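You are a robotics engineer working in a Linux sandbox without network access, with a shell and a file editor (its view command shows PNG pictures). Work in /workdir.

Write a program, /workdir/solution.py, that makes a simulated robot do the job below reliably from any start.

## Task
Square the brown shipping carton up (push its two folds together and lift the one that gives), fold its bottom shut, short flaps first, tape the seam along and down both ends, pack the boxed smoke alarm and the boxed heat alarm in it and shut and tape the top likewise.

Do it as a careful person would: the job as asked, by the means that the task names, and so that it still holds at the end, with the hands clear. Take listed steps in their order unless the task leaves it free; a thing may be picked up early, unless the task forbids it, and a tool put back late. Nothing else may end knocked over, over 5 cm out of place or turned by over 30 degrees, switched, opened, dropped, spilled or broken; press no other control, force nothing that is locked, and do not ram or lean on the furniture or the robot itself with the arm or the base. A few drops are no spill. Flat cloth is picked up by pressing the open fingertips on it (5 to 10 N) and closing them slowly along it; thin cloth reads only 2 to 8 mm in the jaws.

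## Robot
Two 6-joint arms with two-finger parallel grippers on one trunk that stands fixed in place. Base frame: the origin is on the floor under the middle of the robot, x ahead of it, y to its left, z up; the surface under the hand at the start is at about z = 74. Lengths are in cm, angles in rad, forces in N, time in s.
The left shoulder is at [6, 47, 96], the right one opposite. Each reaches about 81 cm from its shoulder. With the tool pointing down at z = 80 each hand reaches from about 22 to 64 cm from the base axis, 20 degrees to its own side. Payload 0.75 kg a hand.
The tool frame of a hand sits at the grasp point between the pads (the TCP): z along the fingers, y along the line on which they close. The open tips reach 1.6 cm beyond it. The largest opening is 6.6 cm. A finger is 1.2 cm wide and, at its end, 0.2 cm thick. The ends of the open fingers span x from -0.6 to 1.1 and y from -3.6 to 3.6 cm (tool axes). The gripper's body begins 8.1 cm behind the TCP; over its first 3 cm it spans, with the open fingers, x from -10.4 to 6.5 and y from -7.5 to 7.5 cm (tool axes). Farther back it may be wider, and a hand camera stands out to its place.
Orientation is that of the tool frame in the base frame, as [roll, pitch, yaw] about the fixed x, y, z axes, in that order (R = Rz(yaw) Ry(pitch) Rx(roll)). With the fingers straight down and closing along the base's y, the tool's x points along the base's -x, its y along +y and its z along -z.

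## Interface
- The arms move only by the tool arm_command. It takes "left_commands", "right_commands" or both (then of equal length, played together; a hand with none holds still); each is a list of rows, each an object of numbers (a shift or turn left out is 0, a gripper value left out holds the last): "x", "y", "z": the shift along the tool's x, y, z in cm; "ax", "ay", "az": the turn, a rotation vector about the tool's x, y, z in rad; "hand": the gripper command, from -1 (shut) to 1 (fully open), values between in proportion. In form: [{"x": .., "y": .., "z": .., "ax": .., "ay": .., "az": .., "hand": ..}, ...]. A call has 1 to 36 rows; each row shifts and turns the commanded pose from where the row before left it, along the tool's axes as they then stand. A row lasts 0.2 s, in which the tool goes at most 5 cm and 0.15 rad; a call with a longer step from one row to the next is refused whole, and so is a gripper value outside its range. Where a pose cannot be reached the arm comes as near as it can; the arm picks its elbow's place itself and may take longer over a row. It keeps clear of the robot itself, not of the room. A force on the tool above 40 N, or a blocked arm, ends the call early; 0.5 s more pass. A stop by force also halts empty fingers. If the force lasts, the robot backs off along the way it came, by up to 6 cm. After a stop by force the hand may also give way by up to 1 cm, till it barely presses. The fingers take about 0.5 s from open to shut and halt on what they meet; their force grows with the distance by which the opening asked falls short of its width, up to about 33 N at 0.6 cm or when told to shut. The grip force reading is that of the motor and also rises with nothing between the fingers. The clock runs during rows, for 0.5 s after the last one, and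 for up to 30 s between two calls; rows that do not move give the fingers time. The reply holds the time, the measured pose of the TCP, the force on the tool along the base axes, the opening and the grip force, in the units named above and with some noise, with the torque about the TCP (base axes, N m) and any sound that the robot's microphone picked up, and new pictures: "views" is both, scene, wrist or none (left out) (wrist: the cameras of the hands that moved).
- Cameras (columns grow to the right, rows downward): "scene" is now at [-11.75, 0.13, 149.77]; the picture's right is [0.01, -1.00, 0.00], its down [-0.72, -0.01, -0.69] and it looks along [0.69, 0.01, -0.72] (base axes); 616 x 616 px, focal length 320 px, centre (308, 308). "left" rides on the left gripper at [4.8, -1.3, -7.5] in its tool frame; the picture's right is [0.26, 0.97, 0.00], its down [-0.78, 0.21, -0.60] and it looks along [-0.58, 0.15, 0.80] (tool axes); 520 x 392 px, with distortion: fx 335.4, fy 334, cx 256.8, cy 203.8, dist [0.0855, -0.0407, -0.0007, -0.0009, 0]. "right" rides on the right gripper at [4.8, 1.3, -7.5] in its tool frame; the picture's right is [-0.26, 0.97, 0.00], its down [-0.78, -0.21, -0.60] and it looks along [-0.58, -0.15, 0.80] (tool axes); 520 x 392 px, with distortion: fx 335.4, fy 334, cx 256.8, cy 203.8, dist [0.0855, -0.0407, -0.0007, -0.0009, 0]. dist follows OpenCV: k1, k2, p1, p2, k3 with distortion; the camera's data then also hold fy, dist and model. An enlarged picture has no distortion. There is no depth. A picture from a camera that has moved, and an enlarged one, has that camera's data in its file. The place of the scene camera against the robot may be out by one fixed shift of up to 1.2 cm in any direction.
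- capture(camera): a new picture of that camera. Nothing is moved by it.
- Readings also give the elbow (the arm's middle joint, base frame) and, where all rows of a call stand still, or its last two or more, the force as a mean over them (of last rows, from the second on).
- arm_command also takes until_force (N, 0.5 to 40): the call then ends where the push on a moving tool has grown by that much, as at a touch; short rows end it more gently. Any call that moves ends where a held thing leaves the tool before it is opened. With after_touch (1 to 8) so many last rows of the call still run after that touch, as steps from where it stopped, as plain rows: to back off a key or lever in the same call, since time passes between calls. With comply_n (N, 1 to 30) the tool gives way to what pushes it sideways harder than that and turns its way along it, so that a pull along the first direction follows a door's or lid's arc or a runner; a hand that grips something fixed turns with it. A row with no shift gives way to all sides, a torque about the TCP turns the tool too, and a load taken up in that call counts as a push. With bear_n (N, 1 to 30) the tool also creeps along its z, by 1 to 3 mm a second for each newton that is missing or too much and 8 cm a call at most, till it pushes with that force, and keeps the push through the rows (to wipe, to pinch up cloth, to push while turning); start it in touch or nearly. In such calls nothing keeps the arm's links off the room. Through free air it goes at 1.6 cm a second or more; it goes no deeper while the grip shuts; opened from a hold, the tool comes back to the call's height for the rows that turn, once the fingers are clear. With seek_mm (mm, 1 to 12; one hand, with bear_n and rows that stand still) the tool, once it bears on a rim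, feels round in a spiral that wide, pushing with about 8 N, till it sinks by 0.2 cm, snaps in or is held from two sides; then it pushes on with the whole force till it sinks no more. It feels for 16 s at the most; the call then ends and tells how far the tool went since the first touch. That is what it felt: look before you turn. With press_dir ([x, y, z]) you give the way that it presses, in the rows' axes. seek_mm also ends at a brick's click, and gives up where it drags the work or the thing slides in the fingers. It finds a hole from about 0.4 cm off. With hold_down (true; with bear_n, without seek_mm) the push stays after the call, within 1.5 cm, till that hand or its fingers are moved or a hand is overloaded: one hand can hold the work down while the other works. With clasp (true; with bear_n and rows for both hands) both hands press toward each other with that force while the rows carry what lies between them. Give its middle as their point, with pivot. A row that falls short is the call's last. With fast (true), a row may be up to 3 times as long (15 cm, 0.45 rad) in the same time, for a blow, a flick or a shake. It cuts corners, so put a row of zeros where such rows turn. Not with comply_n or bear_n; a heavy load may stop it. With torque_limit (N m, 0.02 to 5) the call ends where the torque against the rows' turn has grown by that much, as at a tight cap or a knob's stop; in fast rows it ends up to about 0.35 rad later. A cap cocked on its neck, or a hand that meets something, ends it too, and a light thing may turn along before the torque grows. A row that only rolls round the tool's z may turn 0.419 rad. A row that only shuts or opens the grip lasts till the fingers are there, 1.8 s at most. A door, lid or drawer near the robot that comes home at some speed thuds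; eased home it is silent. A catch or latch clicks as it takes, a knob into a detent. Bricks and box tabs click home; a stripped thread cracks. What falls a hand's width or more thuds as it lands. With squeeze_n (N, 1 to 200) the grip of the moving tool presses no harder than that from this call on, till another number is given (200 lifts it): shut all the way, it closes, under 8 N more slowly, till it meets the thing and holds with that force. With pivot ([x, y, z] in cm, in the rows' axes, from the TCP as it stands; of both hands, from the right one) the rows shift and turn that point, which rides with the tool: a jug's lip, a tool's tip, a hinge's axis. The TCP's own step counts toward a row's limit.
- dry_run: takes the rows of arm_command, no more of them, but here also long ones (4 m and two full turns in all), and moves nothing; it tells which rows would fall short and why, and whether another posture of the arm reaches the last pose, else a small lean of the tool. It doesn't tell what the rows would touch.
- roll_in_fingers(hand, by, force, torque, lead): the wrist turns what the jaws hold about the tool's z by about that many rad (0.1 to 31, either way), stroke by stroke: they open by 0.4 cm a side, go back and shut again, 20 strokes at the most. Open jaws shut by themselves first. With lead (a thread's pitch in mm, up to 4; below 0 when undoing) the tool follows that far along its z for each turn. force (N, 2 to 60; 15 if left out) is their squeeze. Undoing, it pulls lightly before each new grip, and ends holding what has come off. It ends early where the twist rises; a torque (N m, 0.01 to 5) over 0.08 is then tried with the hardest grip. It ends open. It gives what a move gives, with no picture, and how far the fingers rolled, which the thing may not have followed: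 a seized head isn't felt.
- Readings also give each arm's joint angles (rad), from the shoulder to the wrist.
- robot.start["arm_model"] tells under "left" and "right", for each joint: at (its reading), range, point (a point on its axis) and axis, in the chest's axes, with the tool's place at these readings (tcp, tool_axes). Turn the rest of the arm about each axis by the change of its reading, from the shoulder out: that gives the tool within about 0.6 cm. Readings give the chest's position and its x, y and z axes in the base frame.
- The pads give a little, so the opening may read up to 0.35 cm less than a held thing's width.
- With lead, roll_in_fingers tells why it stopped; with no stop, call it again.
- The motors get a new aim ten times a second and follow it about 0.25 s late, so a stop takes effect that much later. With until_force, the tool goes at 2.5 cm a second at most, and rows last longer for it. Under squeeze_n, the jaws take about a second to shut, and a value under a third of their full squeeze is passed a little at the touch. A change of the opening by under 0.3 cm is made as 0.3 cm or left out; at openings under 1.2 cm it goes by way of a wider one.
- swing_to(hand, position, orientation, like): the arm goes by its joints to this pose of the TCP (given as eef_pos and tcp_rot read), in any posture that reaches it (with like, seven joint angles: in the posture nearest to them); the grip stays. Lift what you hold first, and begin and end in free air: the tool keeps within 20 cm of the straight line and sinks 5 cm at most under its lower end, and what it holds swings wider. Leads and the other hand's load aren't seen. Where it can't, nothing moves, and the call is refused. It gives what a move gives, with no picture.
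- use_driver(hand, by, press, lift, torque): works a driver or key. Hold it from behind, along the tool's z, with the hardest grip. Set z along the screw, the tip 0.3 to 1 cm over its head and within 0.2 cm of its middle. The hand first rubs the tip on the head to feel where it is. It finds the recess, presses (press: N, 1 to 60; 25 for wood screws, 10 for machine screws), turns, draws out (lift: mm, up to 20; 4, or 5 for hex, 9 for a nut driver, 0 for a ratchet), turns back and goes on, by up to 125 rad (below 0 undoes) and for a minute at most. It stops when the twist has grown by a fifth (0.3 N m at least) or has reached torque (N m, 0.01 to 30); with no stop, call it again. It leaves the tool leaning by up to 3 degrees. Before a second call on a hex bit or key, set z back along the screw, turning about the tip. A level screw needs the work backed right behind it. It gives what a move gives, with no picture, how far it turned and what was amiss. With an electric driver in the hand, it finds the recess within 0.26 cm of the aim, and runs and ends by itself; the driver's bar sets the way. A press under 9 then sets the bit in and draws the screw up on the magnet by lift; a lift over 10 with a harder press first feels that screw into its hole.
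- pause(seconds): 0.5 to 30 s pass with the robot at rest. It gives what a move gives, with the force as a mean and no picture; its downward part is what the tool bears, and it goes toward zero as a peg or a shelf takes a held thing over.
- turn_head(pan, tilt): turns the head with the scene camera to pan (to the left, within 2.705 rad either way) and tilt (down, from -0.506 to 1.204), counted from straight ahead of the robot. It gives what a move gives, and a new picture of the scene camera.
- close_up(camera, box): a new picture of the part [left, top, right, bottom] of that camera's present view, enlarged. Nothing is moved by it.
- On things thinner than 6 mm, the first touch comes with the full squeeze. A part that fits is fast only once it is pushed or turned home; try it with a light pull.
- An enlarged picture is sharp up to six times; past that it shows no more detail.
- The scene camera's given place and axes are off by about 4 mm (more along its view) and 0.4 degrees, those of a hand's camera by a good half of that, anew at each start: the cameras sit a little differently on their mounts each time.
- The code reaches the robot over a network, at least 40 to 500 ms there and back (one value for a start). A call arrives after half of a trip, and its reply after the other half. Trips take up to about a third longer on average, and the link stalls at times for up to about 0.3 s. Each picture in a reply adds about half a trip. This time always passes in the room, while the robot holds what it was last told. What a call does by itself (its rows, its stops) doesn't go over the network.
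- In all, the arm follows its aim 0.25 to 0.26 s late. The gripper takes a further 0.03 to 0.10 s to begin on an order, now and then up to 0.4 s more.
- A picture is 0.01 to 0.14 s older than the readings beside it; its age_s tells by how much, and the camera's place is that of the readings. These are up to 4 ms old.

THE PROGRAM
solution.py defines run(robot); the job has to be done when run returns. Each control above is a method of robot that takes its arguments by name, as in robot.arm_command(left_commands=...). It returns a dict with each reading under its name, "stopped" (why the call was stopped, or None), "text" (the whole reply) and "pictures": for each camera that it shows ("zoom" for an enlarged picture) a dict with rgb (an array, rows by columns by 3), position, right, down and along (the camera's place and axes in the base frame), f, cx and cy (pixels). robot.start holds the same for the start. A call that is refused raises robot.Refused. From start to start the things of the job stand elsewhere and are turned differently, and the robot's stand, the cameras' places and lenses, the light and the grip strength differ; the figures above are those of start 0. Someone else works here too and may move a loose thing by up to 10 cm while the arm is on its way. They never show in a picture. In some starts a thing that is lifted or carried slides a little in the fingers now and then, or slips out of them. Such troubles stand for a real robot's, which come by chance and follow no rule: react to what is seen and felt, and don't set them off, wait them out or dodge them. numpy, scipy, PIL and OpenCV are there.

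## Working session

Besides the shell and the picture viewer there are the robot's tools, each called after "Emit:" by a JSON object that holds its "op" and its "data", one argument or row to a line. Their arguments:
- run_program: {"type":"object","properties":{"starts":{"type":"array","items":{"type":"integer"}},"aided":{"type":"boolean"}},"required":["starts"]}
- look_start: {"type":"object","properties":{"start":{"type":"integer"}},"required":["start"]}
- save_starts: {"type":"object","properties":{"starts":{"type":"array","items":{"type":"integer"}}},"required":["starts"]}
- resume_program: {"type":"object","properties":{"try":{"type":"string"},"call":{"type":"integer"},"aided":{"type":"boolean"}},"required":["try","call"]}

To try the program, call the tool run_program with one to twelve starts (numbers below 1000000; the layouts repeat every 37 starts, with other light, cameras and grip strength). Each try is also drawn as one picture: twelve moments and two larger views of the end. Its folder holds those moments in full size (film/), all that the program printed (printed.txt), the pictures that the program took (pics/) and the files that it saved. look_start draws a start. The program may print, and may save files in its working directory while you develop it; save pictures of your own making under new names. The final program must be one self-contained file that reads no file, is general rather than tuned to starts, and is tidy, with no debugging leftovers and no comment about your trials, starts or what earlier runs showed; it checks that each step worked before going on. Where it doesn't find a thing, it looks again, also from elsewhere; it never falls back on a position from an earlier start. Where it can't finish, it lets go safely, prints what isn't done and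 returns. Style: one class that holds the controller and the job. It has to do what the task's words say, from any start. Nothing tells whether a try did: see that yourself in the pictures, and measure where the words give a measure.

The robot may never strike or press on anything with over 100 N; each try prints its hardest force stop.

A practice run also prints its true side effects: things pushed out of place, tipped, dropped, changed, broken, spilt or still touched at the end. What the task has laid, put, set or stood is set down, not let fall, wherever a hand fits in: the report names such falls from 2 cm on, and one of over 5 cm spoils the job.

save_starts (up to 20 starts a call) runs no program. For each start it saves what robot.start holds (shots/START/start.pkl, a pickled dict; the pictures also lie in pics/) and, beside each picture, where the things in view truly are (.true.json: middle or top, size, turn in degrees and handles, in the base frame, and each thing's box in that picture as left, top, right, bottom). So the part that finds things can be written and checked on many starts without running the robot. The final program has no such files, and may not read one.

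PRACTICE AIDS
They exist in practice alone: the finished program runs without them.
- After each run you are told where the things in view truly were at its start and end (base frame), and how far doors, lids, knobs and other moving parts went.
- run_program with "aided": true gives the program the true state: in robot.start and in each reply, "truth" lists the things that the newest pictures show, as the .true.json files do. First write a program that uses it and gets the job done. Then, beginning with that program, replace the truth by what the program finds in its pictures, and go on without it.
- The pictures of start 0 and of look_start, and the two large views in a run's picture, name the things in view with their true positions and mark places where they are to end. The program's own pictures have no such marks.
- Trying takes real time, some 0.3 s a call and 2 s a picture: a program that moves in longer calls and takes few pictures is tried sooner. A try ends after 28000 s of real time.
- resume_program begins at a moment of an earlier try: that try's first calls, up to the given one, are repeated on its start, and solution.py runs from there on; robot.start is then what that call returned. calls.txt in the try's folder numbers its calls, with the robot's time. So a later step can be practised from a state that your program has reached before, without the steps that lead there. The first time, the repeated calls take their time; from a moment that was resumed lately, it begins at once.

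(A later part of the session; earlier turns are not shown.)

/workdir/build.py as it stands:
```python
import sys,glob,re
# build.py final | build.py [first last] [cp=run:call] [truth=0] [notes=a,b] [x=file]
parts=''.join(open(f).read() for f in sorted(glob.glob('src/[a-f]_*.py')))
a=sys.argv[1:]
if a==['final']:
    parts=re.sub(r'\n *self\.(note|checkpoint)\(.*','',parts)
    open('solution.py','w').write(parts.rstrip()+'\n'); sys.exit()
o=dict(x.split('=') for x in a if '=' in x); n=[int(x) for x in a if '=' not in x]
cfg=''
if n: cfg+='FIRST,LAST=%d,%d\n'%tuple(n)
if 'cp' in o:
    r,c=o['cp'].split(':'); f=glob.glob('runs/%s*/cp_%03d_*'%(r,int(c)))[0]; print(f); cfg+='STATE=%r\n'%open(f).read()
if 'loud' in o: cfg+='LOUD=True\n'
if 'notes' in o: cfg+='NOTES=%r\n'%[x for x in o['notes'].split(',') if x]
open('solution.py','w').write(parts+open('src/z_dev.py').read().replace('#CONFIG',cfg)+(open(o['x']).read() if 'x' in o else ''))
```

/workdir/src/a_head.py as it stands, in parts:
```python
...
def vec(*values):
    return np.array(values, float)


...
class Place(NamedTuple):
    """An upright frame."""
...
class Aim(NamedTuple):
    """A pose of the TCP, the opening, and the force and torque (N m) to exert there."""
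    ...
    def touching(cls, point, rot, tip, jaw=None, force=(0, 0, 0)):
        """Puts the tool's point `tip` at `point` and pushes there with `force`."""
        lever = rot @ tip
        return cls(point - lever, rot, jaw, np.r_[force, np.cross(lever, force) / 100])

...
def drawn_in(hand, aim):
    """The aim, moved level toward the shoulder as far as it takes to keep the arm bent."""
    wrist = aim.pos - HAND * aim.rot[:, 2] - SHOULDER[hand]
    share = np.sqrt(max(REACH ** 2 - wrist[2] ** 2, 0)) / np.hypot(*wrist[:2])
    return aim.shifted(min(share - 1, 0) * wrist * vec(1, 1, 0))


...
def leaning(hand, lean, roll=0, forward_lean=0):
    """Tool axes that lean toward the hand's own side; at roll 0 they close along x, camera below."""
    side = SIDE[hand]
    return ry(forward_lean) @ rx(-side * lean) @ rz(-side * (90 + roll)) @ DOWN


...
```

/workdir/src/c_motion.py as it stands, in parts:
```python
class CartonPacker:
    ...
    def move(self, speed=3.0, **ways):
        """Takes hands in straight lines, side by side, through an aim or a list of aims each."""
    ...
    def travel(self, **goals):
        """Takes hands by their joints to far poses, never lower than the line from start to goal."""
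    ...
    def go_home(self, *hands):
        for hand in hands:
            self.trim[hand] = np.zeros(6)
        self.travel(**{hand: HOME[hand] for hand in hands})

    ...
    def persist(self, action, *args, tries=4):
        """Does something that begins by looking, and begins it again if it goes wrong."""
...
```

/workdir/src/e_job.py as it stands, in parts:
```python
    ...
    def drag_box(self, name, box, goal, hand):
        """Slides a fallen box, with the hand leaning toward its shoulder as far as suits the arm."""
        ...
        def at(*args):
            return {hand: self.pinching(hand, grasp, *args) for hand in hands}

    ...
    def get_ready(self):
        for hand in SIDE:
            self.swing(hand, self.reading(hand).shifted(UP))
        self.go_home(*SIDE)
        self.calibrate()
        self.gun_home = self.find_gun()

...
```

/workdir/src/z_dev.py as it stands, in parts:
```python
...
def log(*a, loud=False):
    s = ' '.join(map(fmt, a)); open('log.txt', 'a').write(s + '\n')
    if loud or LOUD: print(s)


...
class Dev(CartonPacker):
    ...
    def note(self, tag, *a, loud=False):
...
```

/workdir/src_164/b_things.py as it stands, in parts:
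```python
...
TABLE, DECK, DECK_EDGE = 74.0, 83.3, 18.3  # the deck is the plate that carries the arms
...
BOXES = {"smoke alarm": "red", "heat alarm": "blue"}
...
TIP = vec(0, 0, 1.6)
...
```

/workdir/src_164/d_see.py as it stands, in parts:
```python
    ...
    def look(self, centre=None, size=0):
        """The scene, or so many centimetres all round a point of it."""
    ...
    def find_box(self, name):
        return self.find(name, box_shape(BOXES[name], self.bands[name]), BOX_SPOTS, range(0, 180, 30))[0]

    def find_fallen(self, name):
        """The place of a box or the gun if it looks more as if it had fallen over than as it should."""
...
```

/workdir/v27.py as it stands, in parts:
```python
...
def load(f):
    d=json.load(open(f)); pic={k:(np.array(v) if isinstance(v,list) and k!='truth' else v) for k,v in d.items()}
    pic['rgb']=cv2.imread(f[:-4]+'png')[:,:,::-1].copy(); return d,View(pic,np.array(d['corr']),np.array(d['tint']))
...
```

Emit:
{"op": "run_program", "data": {
  "starts": [170],
  "aided": true
}}

```text
start 170: the program ran to its end; ended at 948 s after 587 calls; force stops 0; side effects: sh smoke is still touched; sh heat is still touched; picture: runs/170_start170/film.png
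truly, at the start (base frame, cm): boxed smoke alarm middle [32.7, 12.4, 79.2], turned 73.0 degrees; brown shipping carton inside top [41.6, -10.0, 82.8], turned -90.0 degrees; boxed heat alarm middle [47.5, 12.1, 79.2], turned 43.0 degrees; brown shipping carton left bottom flap middle [37.0, -6.5, 74.9], turned to 0.0 degrees (shut 90.0, open 0.0); brown shipping carton front bottom flap middle [36.6, -10.0, 74.2], turned to 0.0 degrees (shut 90.0, open 0.0); brown shipping carton back bottom flap middle [36.7, -27.0, 75.2], turned to 0.0 degrees (shut 90.0, open 0.0); brown shipping carton left wall middle [47.2, -6.4, 74.9], turned to 2.0 degrees (shut 90.0, open 0.0); brown shipping carton back wall middle [47.4, -26.9, 75.2], turned to 178.0 degrees (shut 90.0, open 0.0); brown shipping carton left top flap middle [57.5, -6.4, 74.9], turned to 0.0 degrees (shut 90.0, open 0.0); brown shipping carton front top flap middle [57.9, -9.9, 74.2], turned to 0.0 degrees (shut 90.0, open 0.0); brown shipping carton back top flap middle [58.0, -26.9, 75.2], turned to 0.0 degrees (shut 90.0, open 0.0)
truly, at the end (base frame, cm): brown shipping carton middle [34.1, -21.2, 88.9], turned -31.0 degrees; boxed smoke alarm middle [-6.2, -3.9, 88.5], turned -95.0 degrees; brown shipping carton inside top [38.6, -13.8, 94.6], turned -31.0 degrees; boxed heat alarm middle [6.7, -3.8, 88.5], turned 86.0 degrees; brown shipping carton front bottom flap middle [36.3, -17.5, 95.2], turned to 90.0 degrees (shut 90.0, open 0.0); brown shipping carton right bottom flap middle [45.5, -17.8, 94.8], turned to 89.8 degrees (shut 90.0, open 0.0); brown shipping carton left bottom flap middle [31.9, -9.9, 94.8], turned to 89.7 degrees (shut 90.0, open 0.0); brown shipping carton back bottom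 flap middle [41.1, -10.2, 95.2], turned to 89.4 degrees (shut 90.0, open 0.0); brown shipping carton right wall middle [49.2, -20.1, 88.9], turned to 88.8 degrees (shut 90.0, open 0.0); brown shipping carton front top flap middle [34.1, -21.2, 78.3], turned to 0.5 degrees (shut 90.0, open 0.0); brown shipping carton left wall middle [28.3, -7.6, 88.9], turned to 88.8 degrees (shut 90.0, open 0.0); red tape gun middle [48.1, -48.0, 76.9], turned 7.0 degrees; brown shipping carton back wall middle [43.3, -6.5, 88.9], turned to 91.2 degrees (shut 90.0, open 0.0); brown shipping carton right top flap middle [49.1, -20.2, 78.6], turned to -0.0 degrees (shut 90.0, open 0.0)
truly, parts that move: brown shipping carton left bottom flap turns from 90 (shut) to 0 (open) degrees: 0 at the start, 0 to 98.2 on the way, 89.7 at the end; brown shipping carton front bottom flap turns from 90 (shut) to 0 (open) degrees: 0 at the start, -6.2 to 90.3 on the way, 90 at the end; brown shipping carton back bottom flap turns from 90 (shut) to 0 (open) degrees: 0 at the start, -3.2 to 89.4 on the way, 89.4 at the end; brown shipping carton left wall turns from 90 (shut) to 0 (open) degrees: 2 at the start, 2 to 132.1 on the way, 88.8 at the end; brown shipping carton back wall turns from 90 (shut) to 0 (open) degrees: 178 at the start, 47.9 to 178 on the way, 91.2 at the end; brown shipping carton left top flap turns from 90 (shut) to 0 (open) degrees: 0 at the start, 0 to 0 on the way, 0 at the end; brown shipping carton front top flap turns from 90 (shut) to 0 (open) degrees: 0 at the start, -0.9 to 4.8 on the way, 0.5 at the end; brown shipping carton back top flap turns from 90 (shut) to 0 (open) degrees: 0 at the start, -1.8 to 5.9 on the way, 5.3 at the end
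69 retry park_boxes a thing slipped out of the fingers  |  [47.2 -6.4 74.9] [ 47.4 -26.9  75.2] wall 2 B 0 -0 0 0 T 0 - 0 0
79 fallen heat alarm 0 (57.1 10.9 74.0|62) -0.20 0.57  
464 retry the tape broke  | (37.2 -14.4 88.9|53) wall 89 B 90 - 90 89 T 0 - 2 1 gun x -0.2 tilt 90
```

```bash
cd /workdir && cat hs.py | head -30; grep -n "pass\|held shut\|seen carton\|TRUE\|retry\|taped" runs/170_start170/log.txt | sed -n 1,200p | cut -c1-190 | awk 'NR>12'
```

```text
# statistics of hold_shut and of how the carton moves while taped
import sys,glob,re,numpy as np
P=r'\| \((\S+) (\S+) \S+\|(\S+)\) wall \S+ B (\S+ \S+ \S+ \S+) T (\S+ \S+ \S+ \S+)'
E=r'ERR (\S+) (\S+) (\S+)'
rows=[]
for run in sys.argv[1:]:
  for f in sorted(glob.glob('runs/%s_*/log.txt'%run)):
    L=open(f).read().split('\n'); end=None
    for i,l in enumerate(L):
        if 'taping the' in l: end=l.split()[-1]
        if 'held shut' in l:
            pre=[x for x in L[:i] if 'seen carton' in x][-1]; post=[x for x in L[i:] if 'seen carton' in x][:2]
            if len(post)<2: continue
            m=[re.search(P,x) for x in [pre]+post]; e=[re.search(E,x) for x in [pre]+post]
            if not all(m) or not all(e): continue
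            p=[np.array(list(map(float,x.groups()[:3]))) for x in m]
            a=np.radians(p[0][2]); R=np.array([[np.cos(a),np.sin(a)],[-np.sin(a),np.cos(a)]])
            er=[np.r_[R@np.array(list(map(float,x.groups()[:2]))),float(x[3])] for x in e]
            fl=lambda x:x[4 if end=='bottom' else 5].split()[2:]
            sh=re.search(r'\) (\S+) (\S+)  ERR',post[0])
            hs=re.search(r'\[(.*)\]',l)[1].split()
            print('%-13s %-6s flaps %s err x%+.1f a%+.1f | tip x%+.1f z%+.1f | moved x%+.1f y%+.1f a%+.0f flaps %s sh %s b %s err x%+.1f a%+.1f | taping moved x%+.1f y%+.1f a%+.0f'%(f.split('/')[1],end,'/'.join(fl(m[0])),er[0][0],er[0][2],float(hs[0]),float(hs[2]),*(R@(p[1]-p[0])[:2]),p[1][2]-p[0][2],'/'.join(fl(m[1])),sh[1],sh[2][:2],er[1][0],er[1][2],*(R@(p[2]-p[1])[:2]),p[2][2]-p[1][2]))
121:235 seen carton (37.4 -14.4 94.8|51) 0.87 59.18  ERR 0.15 0.13 2.4 | (37.3 -14.6 88.9|49) wall 88 B 88 88 52 46 T - -0 1 -
124:241 held shut [-0.05  7.47  0.18]  
125:242 seen carton (36.6 -14.0 94.8|51) 0.62 92.15  ERR -0.58 0.62 2.1 | (37.2 -14.6 88.9|49) wall 89 B 90 90 90 87 T 0 -0 2 -0
133:    TRUE -13.55 -3.75 tilt 2 X 0.53 c 0.40 K (37.1 -14.6 94.8|49) L [-0.    7.41  0.17]
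135:    TRUE -13.66 -0.85 tilt 4 X 0.56 c 0.35 K (37.1 -14.6 94.8|49) L [-0.02  7.43  0.17]
141:    TRUE -2.81 1.79 tilt -3 X 0.04 c 0.16 K (37.1 -14.6 94.8|49) L [0.03 7.41 0.14]
144:    TRUE 9.89 1.77 tilt 39 X -0.12 c -0.51 K (37.1 -14.7 94.8|49) L [6.11 5.2  0.22]
146:    TRUE 12.63 1.20 tilt 53 X -0.78 c -1.15 K (37.1 -14.6 94.8|49) L [6.07 5.17 0.22]
150:    TRUE 13.42 -1.13 tilt 60 X -0.67 c -0.16 K (37.5 -14.7 94.8|50) L [6.08 5.15 0.2 ]
152:    TRUE 13.44 -3.83 tilt 61 X -0.55 c -0.07 K (37.8 -14.7 94.8|51) L [6.08 5.14 0.2 ]
154:    TRUE 13.50 -4.08 tilt 52 X -0.72 c -0.33 K (37.8 -14.7 94.8|51) L [6.07 5.14 0.2 ]
156:    TRUE 13.53 -4.03 tilt 44 X -0.60 c -0.32 K (37.8 -14.7 94.8|51) L [6.08 5.14 0.2 ]
158:    TRUE 13.59 -3.93 tilt 40 X -0.77 c -0.35 K (37.8 -14.7 94.8|51) L [6.08 5.14 0.2 ]
167:312 seen carton (37.8 -14.5 94.8|53) 0.89 64.72  ERR -0.07 0.26 2.0 | (37.8 -14.8 88.9|51) wall 89 B 90 90 90 89 T - - 1 -
168:313 taped 0.55  
170:== pass 1
171:316 seen carton (37.9 -14.6 94.8|53) 0.88 62.28  ERR 0.01 0.17 2.2 | (37.8 -14.8 88.9|51) wall 89 B 90 90 90 89 T - - 1 -
174:323 held shut [-0.2   7.77  0.16]  
175:324 seen carton (37.2 -14.9 94.8|54) 0.61 89.33  ERR -0.39 0.27 2.4 | (37.5 -15.2 88.9|51) wall 89 B 90 90 90 89 T 0 - 4 -2
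183:    TRUE -13.63 -4.05 tilt 2 X 0.69 c 0.48 K (37.5 -15.2 94.8|51) L [0.21 7.94 0.13]
185:    TRUE -13.70 -0.95 tilt 4 X 0.33 c 0.26 K (37.5 -15.2 94.8|51) L [0.23 7.92 0.13]
191:    TRUE -3.03 1.75 tilt -2 X 0.10 c 0.21 K (37.5 -15.2 94.8|51) L [0.22 7.86 0.13]
194:    TRUE 9.30 1.81 tilt 40 X -0.35 c -0.69 K (37.6 -15.2 94.8|51) L [5.68 4.99 0.19]
196:    TRUE 10.88 1.81 tilt 56 X -0.51 c -0.83 K (37.6 -15.2 94.8|51) L [5.68 4.99 0.19]
200:    TRUE 13.45 -1.43 tilt 61 X -1.45 c -0.69 K (38.1 -15.0 94.8|53) L [5.7  4.93 0.19]
202:    TRUE 13.35 -4.60 tilt 62 X -1.20 c -0.25 K (38.7 -14.9 94.8|55) L [5.69 4.94 0.2 ]
204:    TRUE 13.35 -5.40 tilt 62 X -1.20 c -0.25 K (38.7 -14.9 94.8|55) L [5.69 4.94 0.2 ]
206:    TRUE 13.46 -6.40 tilt 62 X -1.20 c -0.25 K (38.7 -14.9 94.8|55) L [5.68 4.94 0.2 ]
208:    TRUE 13.33 -6.67 tilt 53 X -1.18 c -0.38 K (38.7 -14.9 94.8|55) L [5.68 4.93 0.2 ]
210:    TRUE 13.35 -6.58 tilt 44 X -1.36 c -0.45 K (38.7 -14.9 94.8|55) L [5.68 4.93 0.2 ]
212:    TRUE 13.48 -6.20 tilt 41 X -1.20 c -0.49 K (38.7 -14.9 94.8|55) L [5.68 4.93 0.2 ]
223:401 seen carton (38.7 -14.6 94.8|57) 0.89 61.03  ERR -0.02 0.25 1.6 | (38.7 -14.9 88.9|55) wall 89 B 90 90 90 89 T - - 1 -
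224:402 taped 0.61  
226:== pass 2
227:405 seen carton (38.7 -14.6 94.8|57) 0.88 56.07  ERR -0.03 0.22 1.8 | (38.7 -14.9 88.9|55) wall 89 B 90 90 90 89 T - - 1 -
230:414 seen carton (37.3 -14.3 94.8|53) 0.88 63.33  ERR 0.02 0.24 2.0 | (37.2 -14.6 88.9|51) wall 89 B 90 90 90 89 T - - 0 -
233:420 held shut [-0.03  7.88  0.16]  
234:421 seen carton (36.8 -14.5 94.8|52) 0.63 99.39  ERR -0.26 0.43 1.7 | (37.0 -14.9 88.9|51) wall 89 B 90 90 90 89 T 0 - 3 -2
242:    TRUE -13.72 -4.15 tilt 2 X 0.71 c 0.48 K (37.0 -14.9 94.8|51) L [0.25 8.09 0.13]
244:    TRUE -13.57 -1.18 tilt 3 X -0.34 c -0.36 K (36.9 -14.7 94.8|52) L [0.23 7.92 0.11]
250:    TRUE -2.36 1.75 tilt -4 X 0.04 c -0.18 K (36.9 -14.7 94.8|53) L [0.31 7.9  0.11]
253:    TRUE 8.66 1.65 tilt 40 X 0.51 c 0.15 K (37.0 -14.5 94.8|53) L [6.28 4.25 0.18]
255:    TRUE 10.41 1.72 tilt 55 X 0.30 c 0.23 K (37.0 -14.5 94.8|53) L [6.28 4.25 0.17]
261:    TRUE 13.25 -2.13 tilt 60 X -0.07 c 0.14 K (37.2 -14.4 94.8|53) L [6.28 4.22 0.17]
262:464 retry the tape broke  | (37.2 -14.4 88.9|53) wall 89 B 90 - 90 89 T 0 - 2 1 gun x -0.2 tilt 90
269:== pass 3
270:485 seen carton (37.6 -13.7 94.8|55) 0.88 60.70  ERR 0.00 0.23 2.1 | (37.5 -13.9 88.9|53) wall 89 B 90 90 90 89 T - - 2 -
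273:494 seen carton (37.5 -14.0 94.8|54) 0.87 54.41  ERR 0.12 0.17 2.2 | (37.4 -14.2 88.9|52) wall 89 B 90 90 90 89 T - - 1 -
276:503 seen carton (37.3 -14.1 94.8|54) 0.89 63.94  ERR 0.16 0.11 2.2 | (37.1 -14.2 88.9|52) wall 89 B 90 90 90 89 T - - 0 -
279:510 held shut [-0.02  7.62  0.16]  
280:511 seen carton (36.8 -14.3 94.8|54) 0.59 67.97  ERR -0.10 0.26 2.4 | (36.9 -14.6 88.9|52) wall 89 B 90 90 90 89 T 0 - 3 2
288:    TRUE -13.58 -3.92 tilt 2 X 1.11 c 0.83 K (37.0 -14.6 94.8|52) L [0.28 7.68 0.12]
290:    TRUE -13.49 -0.72 tilt 3 X 0.42 c 0.31 K (36.9 -14.6 94.8|52) L [0.27 7.62 0.11]
295:    TRUE -2.71 1.67 tilt -2 X 0.23 c 0.08 K (36.9 -14.5 94.8|53) L [0.37 7.58 0.1 ]
298:    TRUE 9.06 1.72 tilt 40 X -0.17 c -0.41 K (37.0 -14.4 94.8|53) L [5.77 4.5  0.17]
300:    TRUE 10.56 1.79 tilt 57 X -0.13 c -0.42 K (37.0 -14.4 94.8|53) L [5.78 4.49 0.17]
305:    TRUE 13.49 -1.63 tilt 61 X -0.81 c -0.02 K (38.2 -14.0 94.8|56) L [5.74 4.51 0.17]
307:    TRUE 13.37 -4.21 tilt 63 X -0.99 c 0.22 K (38.8 -13.8 94.8|59) L [5.73 4.52 0.14]
309:    TRUE 13.40 -4.48 tilt 53 X -0.94 c 0.14 K (38.8 -13.8 94.8|59) L [5.76 4.48 0.14]
311:    TRUE 13.45 -4.46 tilt 44 X -1.14 c -0.11 K (38.8 -13.8 94.8|59) L [5.75 4.48 0.14]
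313:    TRUE 13.55 -4.36 tilt 41 X -1.05 c -0.18 K (38.8 -13.8 94.8|59) L [5.75 4.48 0.14]
323:584 seen carton (38.8 -13.7 94.8|61) 0.90 57.32  ERR 0.01 0.18 1.7 | (38.8 -13.9 88.9|59) wall 89 B 90 - 90 89 T - - 0 -
324:585 taped 0.59  
```

```bash
cd /workdir && python3 - <<'EOF'
import json,glob
for s in range(37):
    f=glob.glob('shots/%d/**/*scene*.true.json'%s,recursive=True)
    T=json.load(open(f[0]))
    T=T if isinstance(T,list) else T.get('things') or T
    print(s, [(round(t['centre'][0]),round(t['centre'][1]),round(t['yaw'])) for t in T if t['name'].startswith('boxed')], end=' ; ' if s%2==0 else '\n')
EOF
```

```text
0 [(31, 16, 143), (49, 19, 123)] ; 1 [(50, 19, -113), (39, 30, -177)]
2 [(37, 12, 104), (48, 7, 112)] ; 3 [(29, 10, -124), (42, 14, -58)]
4 [(34, 9, 22), (52, 17, 49)] ; 5 [(31, 5, 70), (49, 4, 162)]
6 [(35, 13, -4), (50, 17, -153)] ; 7 [(32, 13, -106), (60, 14, -62)]
8 [(38, 16, 49), (59, 13, 152)] ; 9 [(32, 17, -132), (54, 13, -31)]
10 [(46, 6, -18), (57, 19, 166)] ; 11 [(35, 12, 169), (54, 9, 33)]
12 [(32, 28, 97), (47, 20, 4)] ; 13 [(40, 19, -73), (56, 23, 140)]
14 [(47, 0, 152), (54, 11, 1)] ; 15 [(35, 18, -89), (52, 18, -13)]
16 [(31, 2, -2), (49, 7, -175)] ; 17 [(40, 12, 75), (52, 14, -132)]
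18 [(48, 15, -145), (49, 25, 161)] ; 19 [(38, 12, 178), (61, 12, 23)]
20 [(39, 6, 48), (58, 5, 152)] ; 21 [(36, 12, 14), (55, 16, 180)]
22 [(33, 12, 73), (48, 12, 43)] ; 23 [(35, 9, 108), (55, 6, -167)]
24 [(38, 9, -17), (61, 4, 156)] ; 25 [(30, 15, 122), (49, 10, 40)]
26 [(42, 25, -30), (52, 13, 33)] ; 27 [(35, 9, 143), (50, 5, -54)]
28 [(33, 25, -140), (44, 10, -11)] ; 29 [(39, -1, -50), (52, -5, 87)]
30 [(33, 5, 35), (44, 9, 91)] ; 31 [(32, 23, -50), (49, 20, 155)]
32 [(32, 11, -107), (51, 17, 48)] ; 33 [(56, 17, 121), (32, 9, -70)]
34 [(36, 7, 104), (47, 4, -91)] ; 35 [(51, 11, 46), (39, 25, -82)]
36 [(35, 20, 150), (57, 17, 160)] ; 
```

```bash
cd /workdir && cat > x19.py <<'EOF'
def custom(job):
    job.get_ready()
    boxes = {n: job.find_box(n) for n in BOXES}
    near, name = sorted(boxes, key=lambda n: boxes[n].origin[0])
    job.persist(job.park, near)
    box = job.find_box(name)
    d = max((1, -1), key=lambda d: - 2 * max(box.at(0, 13 * d, 0)[1] - 27, 0) - 2 * max(box.at(0, 13 * d, 0)[0] - 66, 0) + 0.05 * box.at(0, 13 * d, 0)[0])
    a = lambda y, z: Aim.touching(box.at(0, d * y, z), leaning('left', 25, 0, -35), TIP, 0)
    job.travel(left=drawn_in('left', a(-5, 17))); job.move(2.0, left=[a(-5, 9.7), a(-3.5, 9.7)]); job.move(4.8, left=[a(1, 11), a(5.5, 11)]); job.move(left=drawn_in('left', a(5.5, 19))); job.go_home('left')
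    def show(tag):
        job.look(); t = job.robot.T.get('boxed ' + name); log(tag, name, t['centre'], t['yaw'], t['tilt'], loud=True)
    show('toppled')
    job.astray = {name}
    drag = job.drag_box
    def logged(*a):
        drag(*a); log('goal', a[2], loud=True); show('dragged')
    job.drag_box = logged
    box = job.find_fallen(name)
    if box: job.drag_box(name, box, Place(vec(38, min(box.origin[1], 10), TABLE), 90 * round(box.yaw / 90)), 'left' if box.origin[1] > 0 else 'right')
    job.persist(job.park_boxes, tries=6)
    job.note('end', loud=True)
EOF
python3 build.py notes=x x=x19.py
```

```text
(no output)
```

Emit:
{"op": "run_program", "data": {
  "starts": [7,19,24,36],
  "aided": true
}}

```text
start 7: the program ran to its end; ended at 209 s after 126 calls; force stops 0; side effects: sh smoke is still touched; sh heat is still touched; picture: runs/171_start7/film.png
truly, at the start (base frame, cm): brown shipping carton middle [46.4, -9.3, 74.2], turned -88.0 degrees; boxed smoke alarm middle [32.0, 12.8, 79.2], turned -106.0 degrees; brown shipping carton inside top [40.7, -9.5, 82.8], turned -88.0 degrees; boxed heat alarm middle [59.5, 14.0, 79.2], turned -62.0 degrees; brown shipping carton left bottom flap middle [36.0, -6.2, 74.9], turned to 0.0 degrees (shut 90.0, open 0.0); brown shipping carton front bottom flap middle [35.8, -9.7, 74.2], turned to 0.0 degrees (shut 90.0, open 0.0); brown shipping carton back bottom flap middle [36.5, -26.7, 75.2], turned to 0.0 degrees (shut 90.0, open 0.0); brown shipping carton left wall middle [46.3, -5.8, 74.9], turned to 2.0 degrees (shut 90.0, open 0.0); brown shipping carton back wall middle [47.1, -26.3, 75.2], turned to 178.0 degrees (shut 90.0, open 0.0); brown shipping carton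 left top flap middle [56.5, -5.4, 74.9], turned to 0.0 degrees (shut 90.0, open 0.0); brown shipping carton front top flap middle [57.0, -8.9, 74.2], turned to 0.0 degrees (shut 90.0, open 0.0)
truly, at the end (base frame, cm): brown shipping carton middle [46.4, -9.3, 74.2], turned -88.0 degrees; boxed smoke alarm middle [-5.9, -3.3, 88.5], turned 90.0 degrees; brown shipping carton inside top [40.7, -9.5, 82.8], turned -88.0 degrees; boxed heat alarm middle [7.1, -3.1, 88.5], turned 90.0 degrees; brown shipping carton right bottom flap middle [37.0, -30.2, 74.5], turned to -0.0 degrees (shut 90.0, open 0.0); brown shipping carton back bottom flap middle [36.5, -26.7, 75.2], turned to 0.0 degrees (shut 90.0, open 0.0); red tape gun middle [47.4, -48.8, 76.9], turned 5.0 degrees; brown shipping carton right wall middle [47.2, -29.8, 74.5], turned to 2.0 degrees (shut 90.0, open 0.0); brown shipping carton back wall middle [47.1, -26.3, 75.2], turned to 178.0 degrees (shut 90.0, open 0.0)
truly, parts that move: brown shipping carton left bottom flap turns from 90 (shut) to 0 (open) degrees: 0 at the start, 0 to 0 on the way, 0 at the end; brown shipping carton front bottom flap turns from 90 (shut) to 0 (open) degrees: 0 at the start, 0 to 0 on the way, 0 at the end; brown shipping carton back bottom flap turns from 90 (shut) to 0 (open) degrees: 0 at the start, 0 to 0 on the way, 0 at the end; brown shipping carton left wall turns from 90 (shut) to 0 (open) degrees: 2 at the start, 2 to 2 on the way, 2 at the end; brown shipping carton back wall turns from 90 (shut) to 0 (open) degrees: 178 at the start, 178 to 178 on the way, 178 at the end; brown shipping carton left top flap turns from 90 (shut) to 0 (open) degrees: 0 at the start, 0 to 0 on the way, 0 at the end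; brown shipping carton front top flap turns from 90 (shut) to 0 (open) degrees: 0 at the start, 0 to 0 on the way, 0 at the end; brown shipping carton back top flap turns from 90 (shut) to 0 (open) degrees: 0 at the start, 0 to 0 on the way, 0 at the end
toppled heat alarm [51.7, 10.1, 76.6] -59.00 90
59 fallen heat alarm 0 (52.0 10.2 74.0|121) 0.73 0.50  
goal (38.0 10.0 74.0|90)
dragged heat alarm [37.7, 10.1, 76.6] -90.00 90
79 fallen heat alarm 0 (37.9 10.1 74.0|90) 0.65 0.31  
83 q tipping 0 0.38 {'left': (-115, 20), 'right': (-115, 10)}  
99 fallen heat alarm 0 (50.7 11.7 74.0|98) -0.11 0.85  
126 end  |  wall - B - -0 - 0 T - - - -

start 19: the program ran to its end; ended at 145 s after 78 calls; force stops 0; side effects: sh smoke is still touched; picture: runs/171_start19/film.png
truly, at the start (base frame, cm): boxed smoke alarm middle [38.1, 12.5, 79.2], turned 178.0 degrees; brown shipping carton inside top [33.9, -9.4, 82.8], turned -92.0 degrees; boxed heat alarm middle [60.7, 11.9, 79.2], turned 23.0 degrees; brown shipping carton left bottom flap middle [29.5, -5.7, 74.9], turned to 0.0 degrees (shut 90.0, open 0.0); brown shipping carton front bottom flap middle [29.0, -9.2, 74.2], turned to 0.0 degrees (shut 90.0, open 0.0); brown shipping carton left wall middle [39.8, -6.1, 74.9], turned to 2.0 degrees (shut 90.0, open 0.0); brown shipping carton back bottom flap middle [28.3, -26.2, 75.2], turned to 0.0 degrees (shut 90.0, open 0.0); brown shipping carton back wall middle [38.9, -26.6, 75.2], turned to 178.0 degrees (shut 90.0, open 0.0); brown shipping carton left top flap middle [50.0, -6.5, 74.9], turned to 0.0 degrees (shut 90.0, open 0.0); brown shipping carton front top flap middle [50.2, -10.1, 74.2], turned to 0.0 degrees (shut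 90.0, open 0.0); brown shipping carton back top flap middle [49.5, -27.0, 75.2], turned to 0.0 degrees (shut 90.0, open 0.0); carton leaflet middle [69.6, -18.1, 87.3], turned -82.0 degrees
truly, at the end (base frame, cm): brown shipping carton middle [38.4, -10.3, 74.2], turned -88.0 degrees; boxed smoke alarm middle [-5.9, -2.9, 88.5], turned -91.0 degrees; brown shipping carton inside top [32.7, -10.5, 82.8], turned -88.0 degrees; boxed heat alarm middle [38.5, 7.2, 76.6], turned -1.0 degrees; brown shipping carton right bottom flap middle [28.8, -31.1, 74.5], turned to -0.0 degrees (shut 90.0, open 0.0); brown shipping carton back bottom flap middle [28.3, -27.6, 75.2], turned to 0.0 degrees (shut 90.0, open 0.0); brown shipping carton right wall middle [39.1, -30.8, 74.5], turned to 2.0 degrees (shut 90.0, open 0.0); brown shipping carton back wall middle [38.9, -27.3, 75.2], turned to 178.0 degrees (shut 90.0, open 0.0); red tape gun middle [42.4, -53.8, 76.9], turned 5.0 degrees; brown shipping carton right top flap middle [49.3, -30.4, 74.5], turned to -0.0 degrees (shut 90.0, open 0.0); brown shipping carton back top flap middle [49.6, -26.9, 75.2], turned to 0.0 degrees (shut 90.0, open 0.0)
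truly, parts that move: brown shipping carton left bottom flap turns from 90 (shut) to 0 (open) degrees: 0 at the start, 0 to 0 on the way, 0 at the end; brown shipping carton front bottom flap turns from 90 (shut) to 0 (open) degrees: 0 at the start, 0 to 0 on the way, 0 at the end; brown shipping carton left wall turns from 90 (shut) to 0 (open) degrees: 2 at the start, 2 to 2 on the way, 2 at the end; brown shipping carton back bottom flap turns from 90 (shut) to 0 (open) degrees: 0 at the start, 0 to 0 on the way, 0 at the end; brown shipping carton back wall turns from 90 (shut) to 0 (open) degrees: 178 at the start, 178 to 178 on the way, 178 at the end; brown shipping carton left top flap turns from 90 (shut) to 0 (open) degrees: 0 at the start, 0 to 0 on the way, 0 at the end; brown shipping carton front top flap turns from 90 (shut) to 0 (open) degrees: 0 at the start, 0 to 0 on the way, 0 at the end; brown shipping carton back top flap turns from 90 (shut) to 0 (open) degrees: 0 at the start, 0 to 0 on the way, 0 at the end
toppled heat alarm [61.6, 7.2, 76.8] 1.00 88
61 fallen heat alarm 0 (61.3 7.3 74.0|181) 0.73 0.41  
  TEXT 77 left hand out of reach, approached as far as the arm can: row 8 (row 8: joint 4, 6 at its end (1 is at the sho
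FAILED Trouble('a pose was out of reach') ['custom:1973', 'logged:1970', 'drag_box:1050', 'drag:714', 'go_home:754', 'travel:628', 'play:576', 'after_stop:588']
78 failed  |  wall - B - -0 - 0 T - - - 0

start 24: the program ran to its end; ended at 172 s after 131 calls; force stops 0; side effects: sh smoke is still touched; sh heat is still touched; picture: runs/171_start24/film.png
truly, at the start (base frame, cm): boxed smoke alarm middle [37.6, 9.0, 79.2], turned -17.0 degrees; brown shipping carton inside top [32.8, -12.1, 82.8], turned -91.0 degrees; boxed heat alarm middle [60.8, 3.9, 79.2], turned 156.0 degrees; brown shipping carton back wall middle [38.3, -29.2, 75.2], turned to 178.0 degrees (shut 90.0, open 0.0); brown shipping carton back top flap middle [48.9, -29.3, 75.2], turned to 0.0 degrees (shut 90.0, open 0.0); brown shipping carton back bottom flap middle [27.7, -29.1, 75.2], turned to 0.0 degrees (shut 90.0, open 0.0); brown shipping carton left wall middle [38.5, -8.7, 74.9], turned to 2.0 degrees (shut 90.0, open 0.0); brown shipping carton front top flap middle [49.1, -12.3, 74.2], turned to 0.0 degrees (shut 90.0, open 0.0); brown shipping carton left top flap middle [48.8, -8.8, 74.9], turned to 0.0 degrees (shut 90.0, open 0.0); brown shipping carton front bottom flap middle [27.9, -12.1, 74.2], turned to 0.0 degrees (shut 90.0, open 0.0); brown shipping carton left bottom flap middle [28.3, -8.6, 74.9], turned to 0.0 degrees (shut 90.0, open 0.0); carton leaflet middle [77.8, -34.3, 87.3], turned -87.0 degrees; red tape gun middle [47.4, -58.8, 76.9], turned 5.0 degrees
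truly, at the end (base frame, cm): brown shipping carton middle [38.5, -12.2, 74.2], turned -91.0 degrees; boxed smoke alarm middle [-5.9, -3.7, 88.5], turned -92.0 degrees; brown shipping carton inside top [32.8, -12.1, 82.8], turned -91.0 degrees; boxed heat alarm middle [7.2, -3.4, 88.5], turned -80.0 degrees; brown shipping carton right bottom flap middle [28.0, -32.6, 74.5], turned to -0.0 degrees (shut 90.0, open 0.0); brown shipping carton back bottom flap middle [27.7, -29.1, 75.2], turned to 0.0 degrees (shut 90.0, open 0.0); brown shipping carton right wall middle [38.3, -32.7, 74.5], turned to 2.0 degrees (shut 90.0, open 0.0); brown shipping carton back wall middle [38.3, -29.2, 75.2], turned to 178.0 degrees (shut 90.0, open 0.0); brown shipping carton back top flap middle [48.9, -29.3, 75.2], turned to 0.0 degrees (shut 90.0, open 0.0); red tape gun middle [47.4, -58.8, 76.9], turned 5.0 degrees
truly, parts that move: brown shipping carton back wall turns from 90 (shut) to 0 (open) degrees: 178 at the start, 178 to 178 on the way, 178 at the end; brown shipping carton back top flap turns from 90 (shut) to 0 (open) degrees: 0 at the start, 0 to 0 on the way, 0 at the end; brown shipping carton back bottom flap turns from 90 (shut) to 0 (open) degrees: 0 at the start, 0 to 0 on the way, 0 at the end; brown shipping carton left wall turns from 90 (shut) to 0 (open) degrees: 2 at the start, 2 to 2 on the way, 2 at the end; brown shipping carton front top flap turns from 90 (shut) to 0 (open) degrees: 0 at the start, 0 to 0 on the way, 0 at the end; brown shipping carton left top flap turns from 90 (shut) to 0 (open) degrees: 0 at the start, 0 to 0 on the way, 0 at the end; brown shipping carton front bottom flap turns from 90 (shut) to 0 (open) degrees: 0 at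 the start, 0 to 0 on the way, 0 at the end; brown shipping carton left bottom flap turns from 90 (shut) to 0 (open) degrees: 0 at the start, 0 to 0 on the way, 0 at the end
toppled heat alarm [64.5, 11.3, 76.6] 152.00 90
59 fallen heat alarm 0 (64.4 11.5 74.0|-28) 0.75 0.40  
goal (38.0 10.0 74.0|0)
dragged heat alarm [38.3, 8.8, 76.6] 166.00 90
82 fallen heat alarm 0 (38.1 9.2 74.0|-14) 0.75 0.33  
86 q tipping 0 -0.39 {'left': (115, 20), 'right': (-115, 0)}  
86 q tipping 90 0.41 {'left': (-115, 0), 'right': (-115, 20)}  
102 fallen heat alarm 0 (43.8 9.1 74.0|-2) 0.04 0.78  
131 end  |  wall - B - -0 - 0 T - - - 0

start 36: the program ran to its end; ended at 217 s after 146 calls; force stops 0; side effects: sh smoke is still touched; sh heat is still touched; picture: runs/171_start36/film.png
truly, at the start (base frame, cm): brown shipping carton middle [41.4, -2.9, 74.2], turned -81.0 degrees; boxed smoke alarm middle [34.7, 19.5, 79.2], turned 150.0 degrees; brown shipping carton inside top [35.7, -3.8, 82.8], turned -81.0 degrees; boxed heat alarm middle [57.3, 16.9, 79.2], turned 160.0 degrees; brown shipping carton left bottom flap middle [30.7, -1.1, 74.9], turned to 0.0 degrees (shut 90.0, open 0.0); brown shipping carton front bottom flap middle [30.9, -4.6, 74.2], turned to 0.0 degrees (shut 90.0, open 0.0); brown shipping carton back bottom flap middle [33.5, -21.4, 75.2], turned to 0.0 degrees (shut 90.0, open 0.0); brown shipping carton left wall middle [40.8, 0.5, 74.9], turned to 2.0 degrees (shut 90.0, open 0.0); brown shipping carton back wall middle [44.0, -19.7, 75.2], turned to 178.0 degrees (shut 90.0, open 0.0); brown shipping carton left top flap middle [50.9, 2.1, 74.9], turned to 0.0 degrees (shut 90.0, open 0.0); brown shipping carton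 front top flap middle [51.9, -1.3, 74.2], turned to 0.0 degrees (shut 90.0, open 0.0); brown shipping carton back top flap middle [54.5, -18.1, 75.2], turned to 0.0 degrees (shut 90.0, open 0.0)
truly, at the end (base frame, cm): brown shipping carton middle [29.0, -7.4, 74.2], turned -59.0 degrees; boxed smoke alarm middle [-6.1, -3.2, 88.5], turned 94.0 degrees; brown shipping carton inside top [24.1, -10.4, 82.8], turned -59.0 degrees; boxed heat alarm middle [6.5, -2.4, 88.5], turned 94.0 degrees; brown shipping carton back bottom flap middle [28.6, -27.5, 75.2], turned to 0.0 degrees (shut 90.0, open 0.0); brown shipping carton back wall middle [37.7, -22.0, 75.2], turned to 178.0 degrees (shut 90.0, open 0.0); red tape gun middle [47.4, -53.8, 76.9], turned 5.0 degrees
truly, parts that move: brown shipping carton left bottom flap turns from 90 (shut) to 0 (open) degrees: 0 at the start, 0 to 0 on the way, 0 at the end; brown shipping carton front bottom flap turns from 90 (shut) to 0 (open) degrees: 0 at the start, 0 to 0 on the way, 0 at the end; brown shipping carton back bottom flap turns from 90 (shut) to 0 (open) degrees: 0 at the start, 0 to 0 on the way, 0 at the end; brown shipping carton left wall turns from 90 (shut) to 0 (open) degrees: 2 at the start, 2 to 2 on the way, 2 at the end; brown shipping carton back wall turns from 90 (shut) to 0 (open) degrees: 178 at the start, 178 to 178 on the way, 178 at the end; brown shipping carton left top flap turns from 90 (shut) to 0 (open) degrees: 0 at the start, 0 to 0.9 on the way, 0.3 at the end; brown shipping carton front top flap turns from 90 (shut) to 0 (open) degrees: 0 at the start, -0.1 to 0 on the way, 0 at the end; brown shipping carton back top flap turns from 90 (shut) to 0 (open) degrees: 0 at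 the start, 0 to 0 on the way, 0 at the end
toppled heat alarm [55.0, 8.0, 77.3] 162.00 86
60 fallen heat alarm 0 (56.3 8.4 74.0|162) 0.62 0.38  
goal (38.0 8.4 74.0|180)
dragged heat alarm [37.5, 8.1, 77.4] -177.00 86
79 fallen heat alarm 0 (38.6 8.4 74.0|183) 0.71 0.32  
83 q tipping 0 -0.58 {'left': (-115, 0), 'right': (-115, 10)}  
83 q tipping 90 0.34 {'left': (-115, 10), 'right': (-115, -10)}  
98 fallen heat alarm 0 (36.5 8.3 74.0|186) 0.73 0.26  
102 q tipping 0 -0.82 {'left': (-115, 0), 'right': (115, 20)}  
102 q tipping 90 0.36 {'left': (-115, 10), 'right': (-115, -10)}  
117 fallen heat alarm 0 (39.3 10.8 74.0|114) -0.23 0.68  
146 end  |  wall - B - - - 0 T - - - -
```

```bash
cd /workdir && python3 build.py notes=x
```

```text
(no output)
```

Emit:
{"op": "run_program", "data": {
  "starts": [167,170,172,173,174,175,176,177,178,179,180,181],
  "aided": true
}}

```text
start 167: the program ran to its end; ended at 992 s after 487 calls; force stops 0; side effects: none; picture: runs/172_start167/film.png
truly, at the start (base frame, cm): boxed smoke alarm middle [38.1, 12.5, 79.2], turned 178.0 degrees; brown shipping carton inside top [33.9, -9.4, 82.8], turned -92.0 degrees; boxed heat alarm middle [60.7, 11.9, 79.2], turned 23.0 degrees; brown shipping carton back wall middle [38.9, -26.6, 75.2], turned to 178.0 degrees (shut 90.0, open 0.0); brown shipping carton back bottom flap middle [28.3, -26.2, 75.2], turned to 0.0 degrees (shut 90.0, open 0.0); brown shipping carton back top flap middle [49.5, -27.0, 75.2], turned to 0.0 degrees (shut 90.0, open 0.0); brown shipping carton front bottom flap middle [29.0, -9.2, 74.2], turned to 0.0 degrees (shut 90.0, open 0.0); brown shipping carton left wall middle [39.8, -6.1, 74.9], turned to 2.0 degrees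 (shut 90.0, open 0.0); brown shipping carton left bottom flap middle [29.5, -5.7, 74.9], turned to 0.0 degrees (shut 90.0, open 0.0); brown shipping carton front top flap middle [50.2, -10.1, 74.2], turned to 0.0 degrees (shut 90.0, open 0.0); brown shipping carton left top flap middle [50.0, -6.5, 74.9], turned to 0.0 degrees (shut 90.0, open 0.0); carton leaflet middle [69.6, -18.1, 87.3], turned -82.0 degrees; red tape gun middle [42.4, -53.8, 76.9], turned 5.0 degrees
truly, at the end (base frame, cm): brown shipping carton middle [43.3, -7.8, 80.5], turned -41.0 degrees; brown shipping carton back top flap middle [34.7, -17.6, 86.8], turned to 90.2 degrees (shut 90.0, open 0.0); brown shipping carton right top flap middle [43.5, -19.5, 86.4], turned to 90.0 degrees (shut 90.0, open 0.0); brown shipping carton back wall middle [31.9, -20.9, 80.5], turned to 90.3 degrees (shut 90.0, open 0.0); brown shipping carton right wall middle [46.8, -22.4, 80.5], turned to 89.7 degrees (shut 90.0, open 0.0); brown shipping carton front top flap middle [40.5, -11.0, 86.8], turned to 90.3 degrees (shut 90.0, open 0.0); red tape gun middle [43.3, -54.0, 76.9], turned 3.0 degrees; brown shipping carton left top flap middle [31.7, -9.1, 86.4], turned to 90.0 degrees (shut 90.0, open 0.0)
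truly, parts that move: brown shipping carton back wall turns from 90 (shut) to 0 (open) degrees: 178 at the start, 45.2 to 178 on the way, 90.3 at the end; brown shipping carton back bottom flap turns from 90 (shut) to 0 (open) degrees: 0 at the start, -5.7 to 90.3 on the way, 90 at the end; brown shipping carton back top flap turns from 90 (shut) to 0 (open) degrees: 0 at the start, -8.3 to 90.3 on the way, 90.2 at the end; brown shipping carton front bottom flap turns from 90 (shut) to 0 (open) degrees: 0 at the start, -5.1 to 90.3 on the way, 90 at the end; brown shipping carton left wall turns from 90 (shut) to 0 (open) degrees: 2 at the start, 2 to 134.8 on the way, 89.7 at the end; brown shipping carton left bottom flap turns from 90 (shut) to 0 (open) degrees: 0 at the start, 0 to 101 on the way, 89.8 at the end; brown shipping carton front top flap turns from 90 (shut) to 0 (open) degrees: 0 at the start, -9.4 to 90.3 on the way, 90.3 at the end; brown shipping carton left top flap turns from 90 (shut) to 0 (open) degrees: 0 at the start, 0 to 97.9 on the way, 90 at the end
487 end  | (37.6 -14.3 80.5|49) wall - B - - - 90 T 90 90 90 90

start 170: the program ran to its end; ended at 846 s after 485 calls; force stops 0; side effects: none; picture: runs/172_start170/film.png
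truly, at the start (base frame, cm): boxed smoke alarm middle [32.7, 12.4, 79.2], turned 73.0 degrees; brown shipping carton inside top [41.6, -10.0, 82.8], turned -90.0 degrees; boxed heat alarm middle [47.5, 12.1, 79.2], turned 43.0 degrees; brown shipping carton left bottom flap middle [37.0, -6.5, 74.9], turned to 0.0 degrees (shut 90.0, open 0.0); brown shipping carton front bottom flap middle [36.6, -10.0, 74.2], turned to 0.0 degrees (shut 90.0, open 0.0); brown shipping carton back bottom flap middle [36.7, -27.0, 75.2], turned to 0.0 degrees (shut 90.0, open 0.0); brown shipping carton left wall middle [47.2, -6.4, 74.9], turned to 2.0 degrees (shut 90.0, open 0.0); brown shipping carton back wall middle [47.4, -26.9, 75.2], turned to 178.0 degrees (shut 90.0, open 0.0); brown shipping carton left top flap middle [57.5, -6.4, 74.9], turned to 0.0 degrees (shut 90.0, open 0.0); brown shipping carton front top flap middle [57.9, -9.9, 74.2], turned to 0.0 degrees (shut 90.0, open 0.0); brown shipping carton back top flap middle [58.0, -26.9, 75.2], turned to 0.0 degrees (shut 90.0, open 0.0)
truly, at the end (base frame, cm): brown shipping carton middle [43.1, -8.0, 80.5], turned -40.0 degrees; brown shipping carton back top flap middle [34.6, -17.9, 86.8], turned to 89.9 degrees (shut 90.0, open 0.0); brown shipping carton right top flap middle [43.4, -19.7, 86.4], turned to 89.7 degrees (shut 90.0, open 0.0); brown shipping carton back wall middle [31.8, -21.2, 80.5], turned to 90.0 degrees (shut 90.0, open 0.0); brown shipping carton front top flap middle [40.3, -11.3, 86.9], turned to 89.0 degrees (shut 90.0, open 0.0); brown shipping carton right wall middle [46.7, -22.5, 80.5], turned to 90.0 degrees (shut 90.0, open 0.0); brown shipping carton left top flap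 middle [31.4, -9.5, 86.4], turned to 89.7 degrees (shut 90.0, open 0.0); red tape gun middle [48.0, -48.6, 76.9], turned 6.0 degrees
truly, parts that move: brown shipping carton left bottom flap turns from 90 (shut) to 0 (open) degrees: 0 at the start, 0 to 99.3 on the way, 89.7 at the end; brown shipping carton front bottom flap turns from 90 (shut) to 0 (open) degrees: 0 at the start, -5.9 to 90.3 on the way, 90 at the end; brown shipping carton back bottom flap turns from 90 (shut) to 0 (open) degrees: 0 at the start, -3.5 to 90 on the way, 90 at the end; brown shipping carton left wall turns from 90 (shut) to 0 (open) degrees: 2 at the start, 2 to 133.5 on the way, 90 at the end; brown shipping carton back wall turns from 90 (shut) to 0 (open) degrees: 178 at the start, 46.5 to 178 on the way, 90 at the end; brown shipping carton left top flap turns from 90 (shut) to 0 (open) degrees: 0 at the start, 0 to 95.5 on the way, 89.7 at the end; brown shipping carton front top flap turns from 90 (shut) to 0 (open) degrees: 0 at the start, -6.7 to 89 on the way, 89 at the end; brown shipping carton back top flap turns from 90 (shut) to 0 (open) degrees: 0 at the start, -9.6 to 90.3 on the way, 89.9 at the end
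485 end  | (37.5 -14.6 80.5|49) wall - B - - - 90 T 90 90 89 90

start 172: the program ran to its end; ended at 1042 s after 613 calls; force stops 0; side effects: none; picture: runs/172_start172/film.png
truly, at the start (base frame, cm): brown shipping carton middle [38.5, -12.2, 74.2], turned -91.0 degrees; boxed smoke alarm middle [37.6, 9.0, 79.2], turned -17.0 degrees; brown shipping carton inside top [32.8, -12.1, 82.8], turned -91.0 degrees; boxed heat alarm middle [60.8, 3.9, 79.2], turned 156.0 degrees; brown shipping carton front bottom flap middle [27.9, -12.1, 74.2], turned to 0.0 degrees (shut 90.0, open 0.0); brown shipping carton left bottom flap middle [28.3, -8.6, 74.9], turned to 0.0 degrees (shut 90.0, open 0.0); brown shipping carton left wall middle [38.5, -8.7, 74.9], turned to 2.0 degrees (shut 90.0, open 0.0); brown shipping carton back bottom flap middle [27.7, -29.1, 75.2], turned to 0.0 degrees (shut 90.0, open 0.0); brown shipping carton back wall middle [38.3, -29.2, 75.2], turned to 178.0 degrees (shut 90.0, open 0.0); brown shipping carton left top flap middle [48.8, -8.8, 74.9], turned to 0.0 degrees (shut 90.0, open 0.0); brown shipping carton front top flap middle [49.1, -12.3, 74.2], turned to 0.0 degrees (shut 90.0, open 0.0); brown shipping carton back top flap middle [48.9, -29.3, 75.2], turned to 0.0 degrees (shut 90.0, open 0.0)
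truly, at the end (base frame, cm): brown shipping carton middle [43.6, -8.2, 80.5], turned -42.0 degrees; boxed smoke alarm middle [41.1, -17.8, 79.9], turned 137.0 degrees; boxed heat alarm middle [33.4, -10.4, 79.9], turned 137.0 degrees; brown shipping carton back top flap middle [34.9, -17.9, 86.8], turned to 90.0 degrees (shut 90.0, open 0.0); brown shipping carton right top flap middle [43.7, -19.9, 86.4], turned to 89.9 degrees (shut 90.0, open 0.0); brown shipping carton back wall middle [32.0, -21.1, 80.5], turned to 90.1 degrees (shut 90.0, open 0.0); brown shipping carton right wall middle [46.8, -22.8, 80.5], turned to 89.9 degrees (shut 90.0, open 0.0); brown shipping carton front top flap middle [40.7, -11.4, 86.8], turned to 90.1 degrees (shut 90.0, open 0.0); brown shipping carton left top flap middle [32.0, -9.4, 86.4], turned to 89.9 degrees (shut 90.0, open 0.0); red tape gun middle [48.4, -58.7, 76.9], turned 4.0 degrees
truly, parts that move: brown shipping carton front bottom flap turns from 90 (shut) to 0 (open) degrees: 0 at the start, -5.1 to 90.3 on the way, 90 at the end; brown shipping carton left bottom flap turns from 90 (shut) to 0 (open) degrees: 0 at the start, 0 to 104 on the way, 89.7 at the end; brown shipping carton left wall turns from 90 (shut) to 0 (open) degrees: 2 at the start, 2 to 134.9 on the way, 89.9 at the end; brown shipping carton back bottom flap turns from 90 (shut) to 0 (open) degrees: 0 at the start, -4.9 to 90.2 on the way, 90 at the end; brown shipping carton back wall turns from 90 (shut) to 0 (open) degrees: 178 at the start, 45.1 to 178 on the way, 90.1 at the end; brown shipping carton left top flap turns from 90 (shut) to 0 (open) degrees: 0 at the start, 0 to 97.9 on the way, 89.9 at the end; brown shipping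 carton front top flap turns from 90 (shut) to 0 (open) degrees: 0 at the start, -8.3 to 90.3 on the way, 90.1 at the end; brown shipping carton back top flap turns from 90 (shut) to 0 (open) degrees: 0 at the start, -9.6 to 90.3 on the way, 90 at the end
83 retry park_boxes the left hand ran into something  |  [38.5 -8.7 74.9] [ 38.3 -29.2  75.2] wall 2 B 0 -0 0 0 T 0 - 0 0
91 fallen heat alarm 0 (70.2 3.8 74.0|92) -0.23 0.63  
108 retry park_boxes the left hand ran into something  |  [38.5 -8.7 74.9] [ 38.3 -29.2  75.2] wall 2 B 0 -0 0 0 T 0 - 0 0
116 fallen heat alarm 0 (72.8 3.7 74.0|95) -0.21 0.64  
131 retry park_boxes the left hand ran into something  |  [38.5 -8.7 74.9] [ 38.3 -29.2  75.2] wall 2 B 0 -0 0 0 T 0 - 0 0
139 fallen heat alarm 0 (73.6 3.3 74.0|95) -0.19 0.66  
146 retry park_boxes a box is out of reach  |  wall - B - -0 - 0 T - - - 0
150 fallen heat alarm 0 (73.5 3.3 74.0|95) -0.19 0.65  
157 retry park_boxes a box is out of reach  |  wall - B - -0 - 0 T - - - 0
161 fallen heat alarm 0 (73.6 3.3 74.0|95) -0.19 0.66  
168 retry park_boxes a box is out of reach  |  wall - B - -0 - 0 T - - - 0
172 fallen heat alarm 0 (73.6 3.3 74.0|95) -0.19 0.65  
179 retry park_boxes a box is out of reach  |  wall - B - -0 - 0 T - - - 0
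183 fallen heat alarm 0 (73.5 3.2 74.0|95) -0.19 0.65  
613 end  | (37.8 -14.7 80.5|48) wall - B - - - 90 T 90 90 90 90

start 173: the program ran to its end; ended at 927 s after 518 calls; force stops 0; side effects: none; picture: runs/172_start173/film.png
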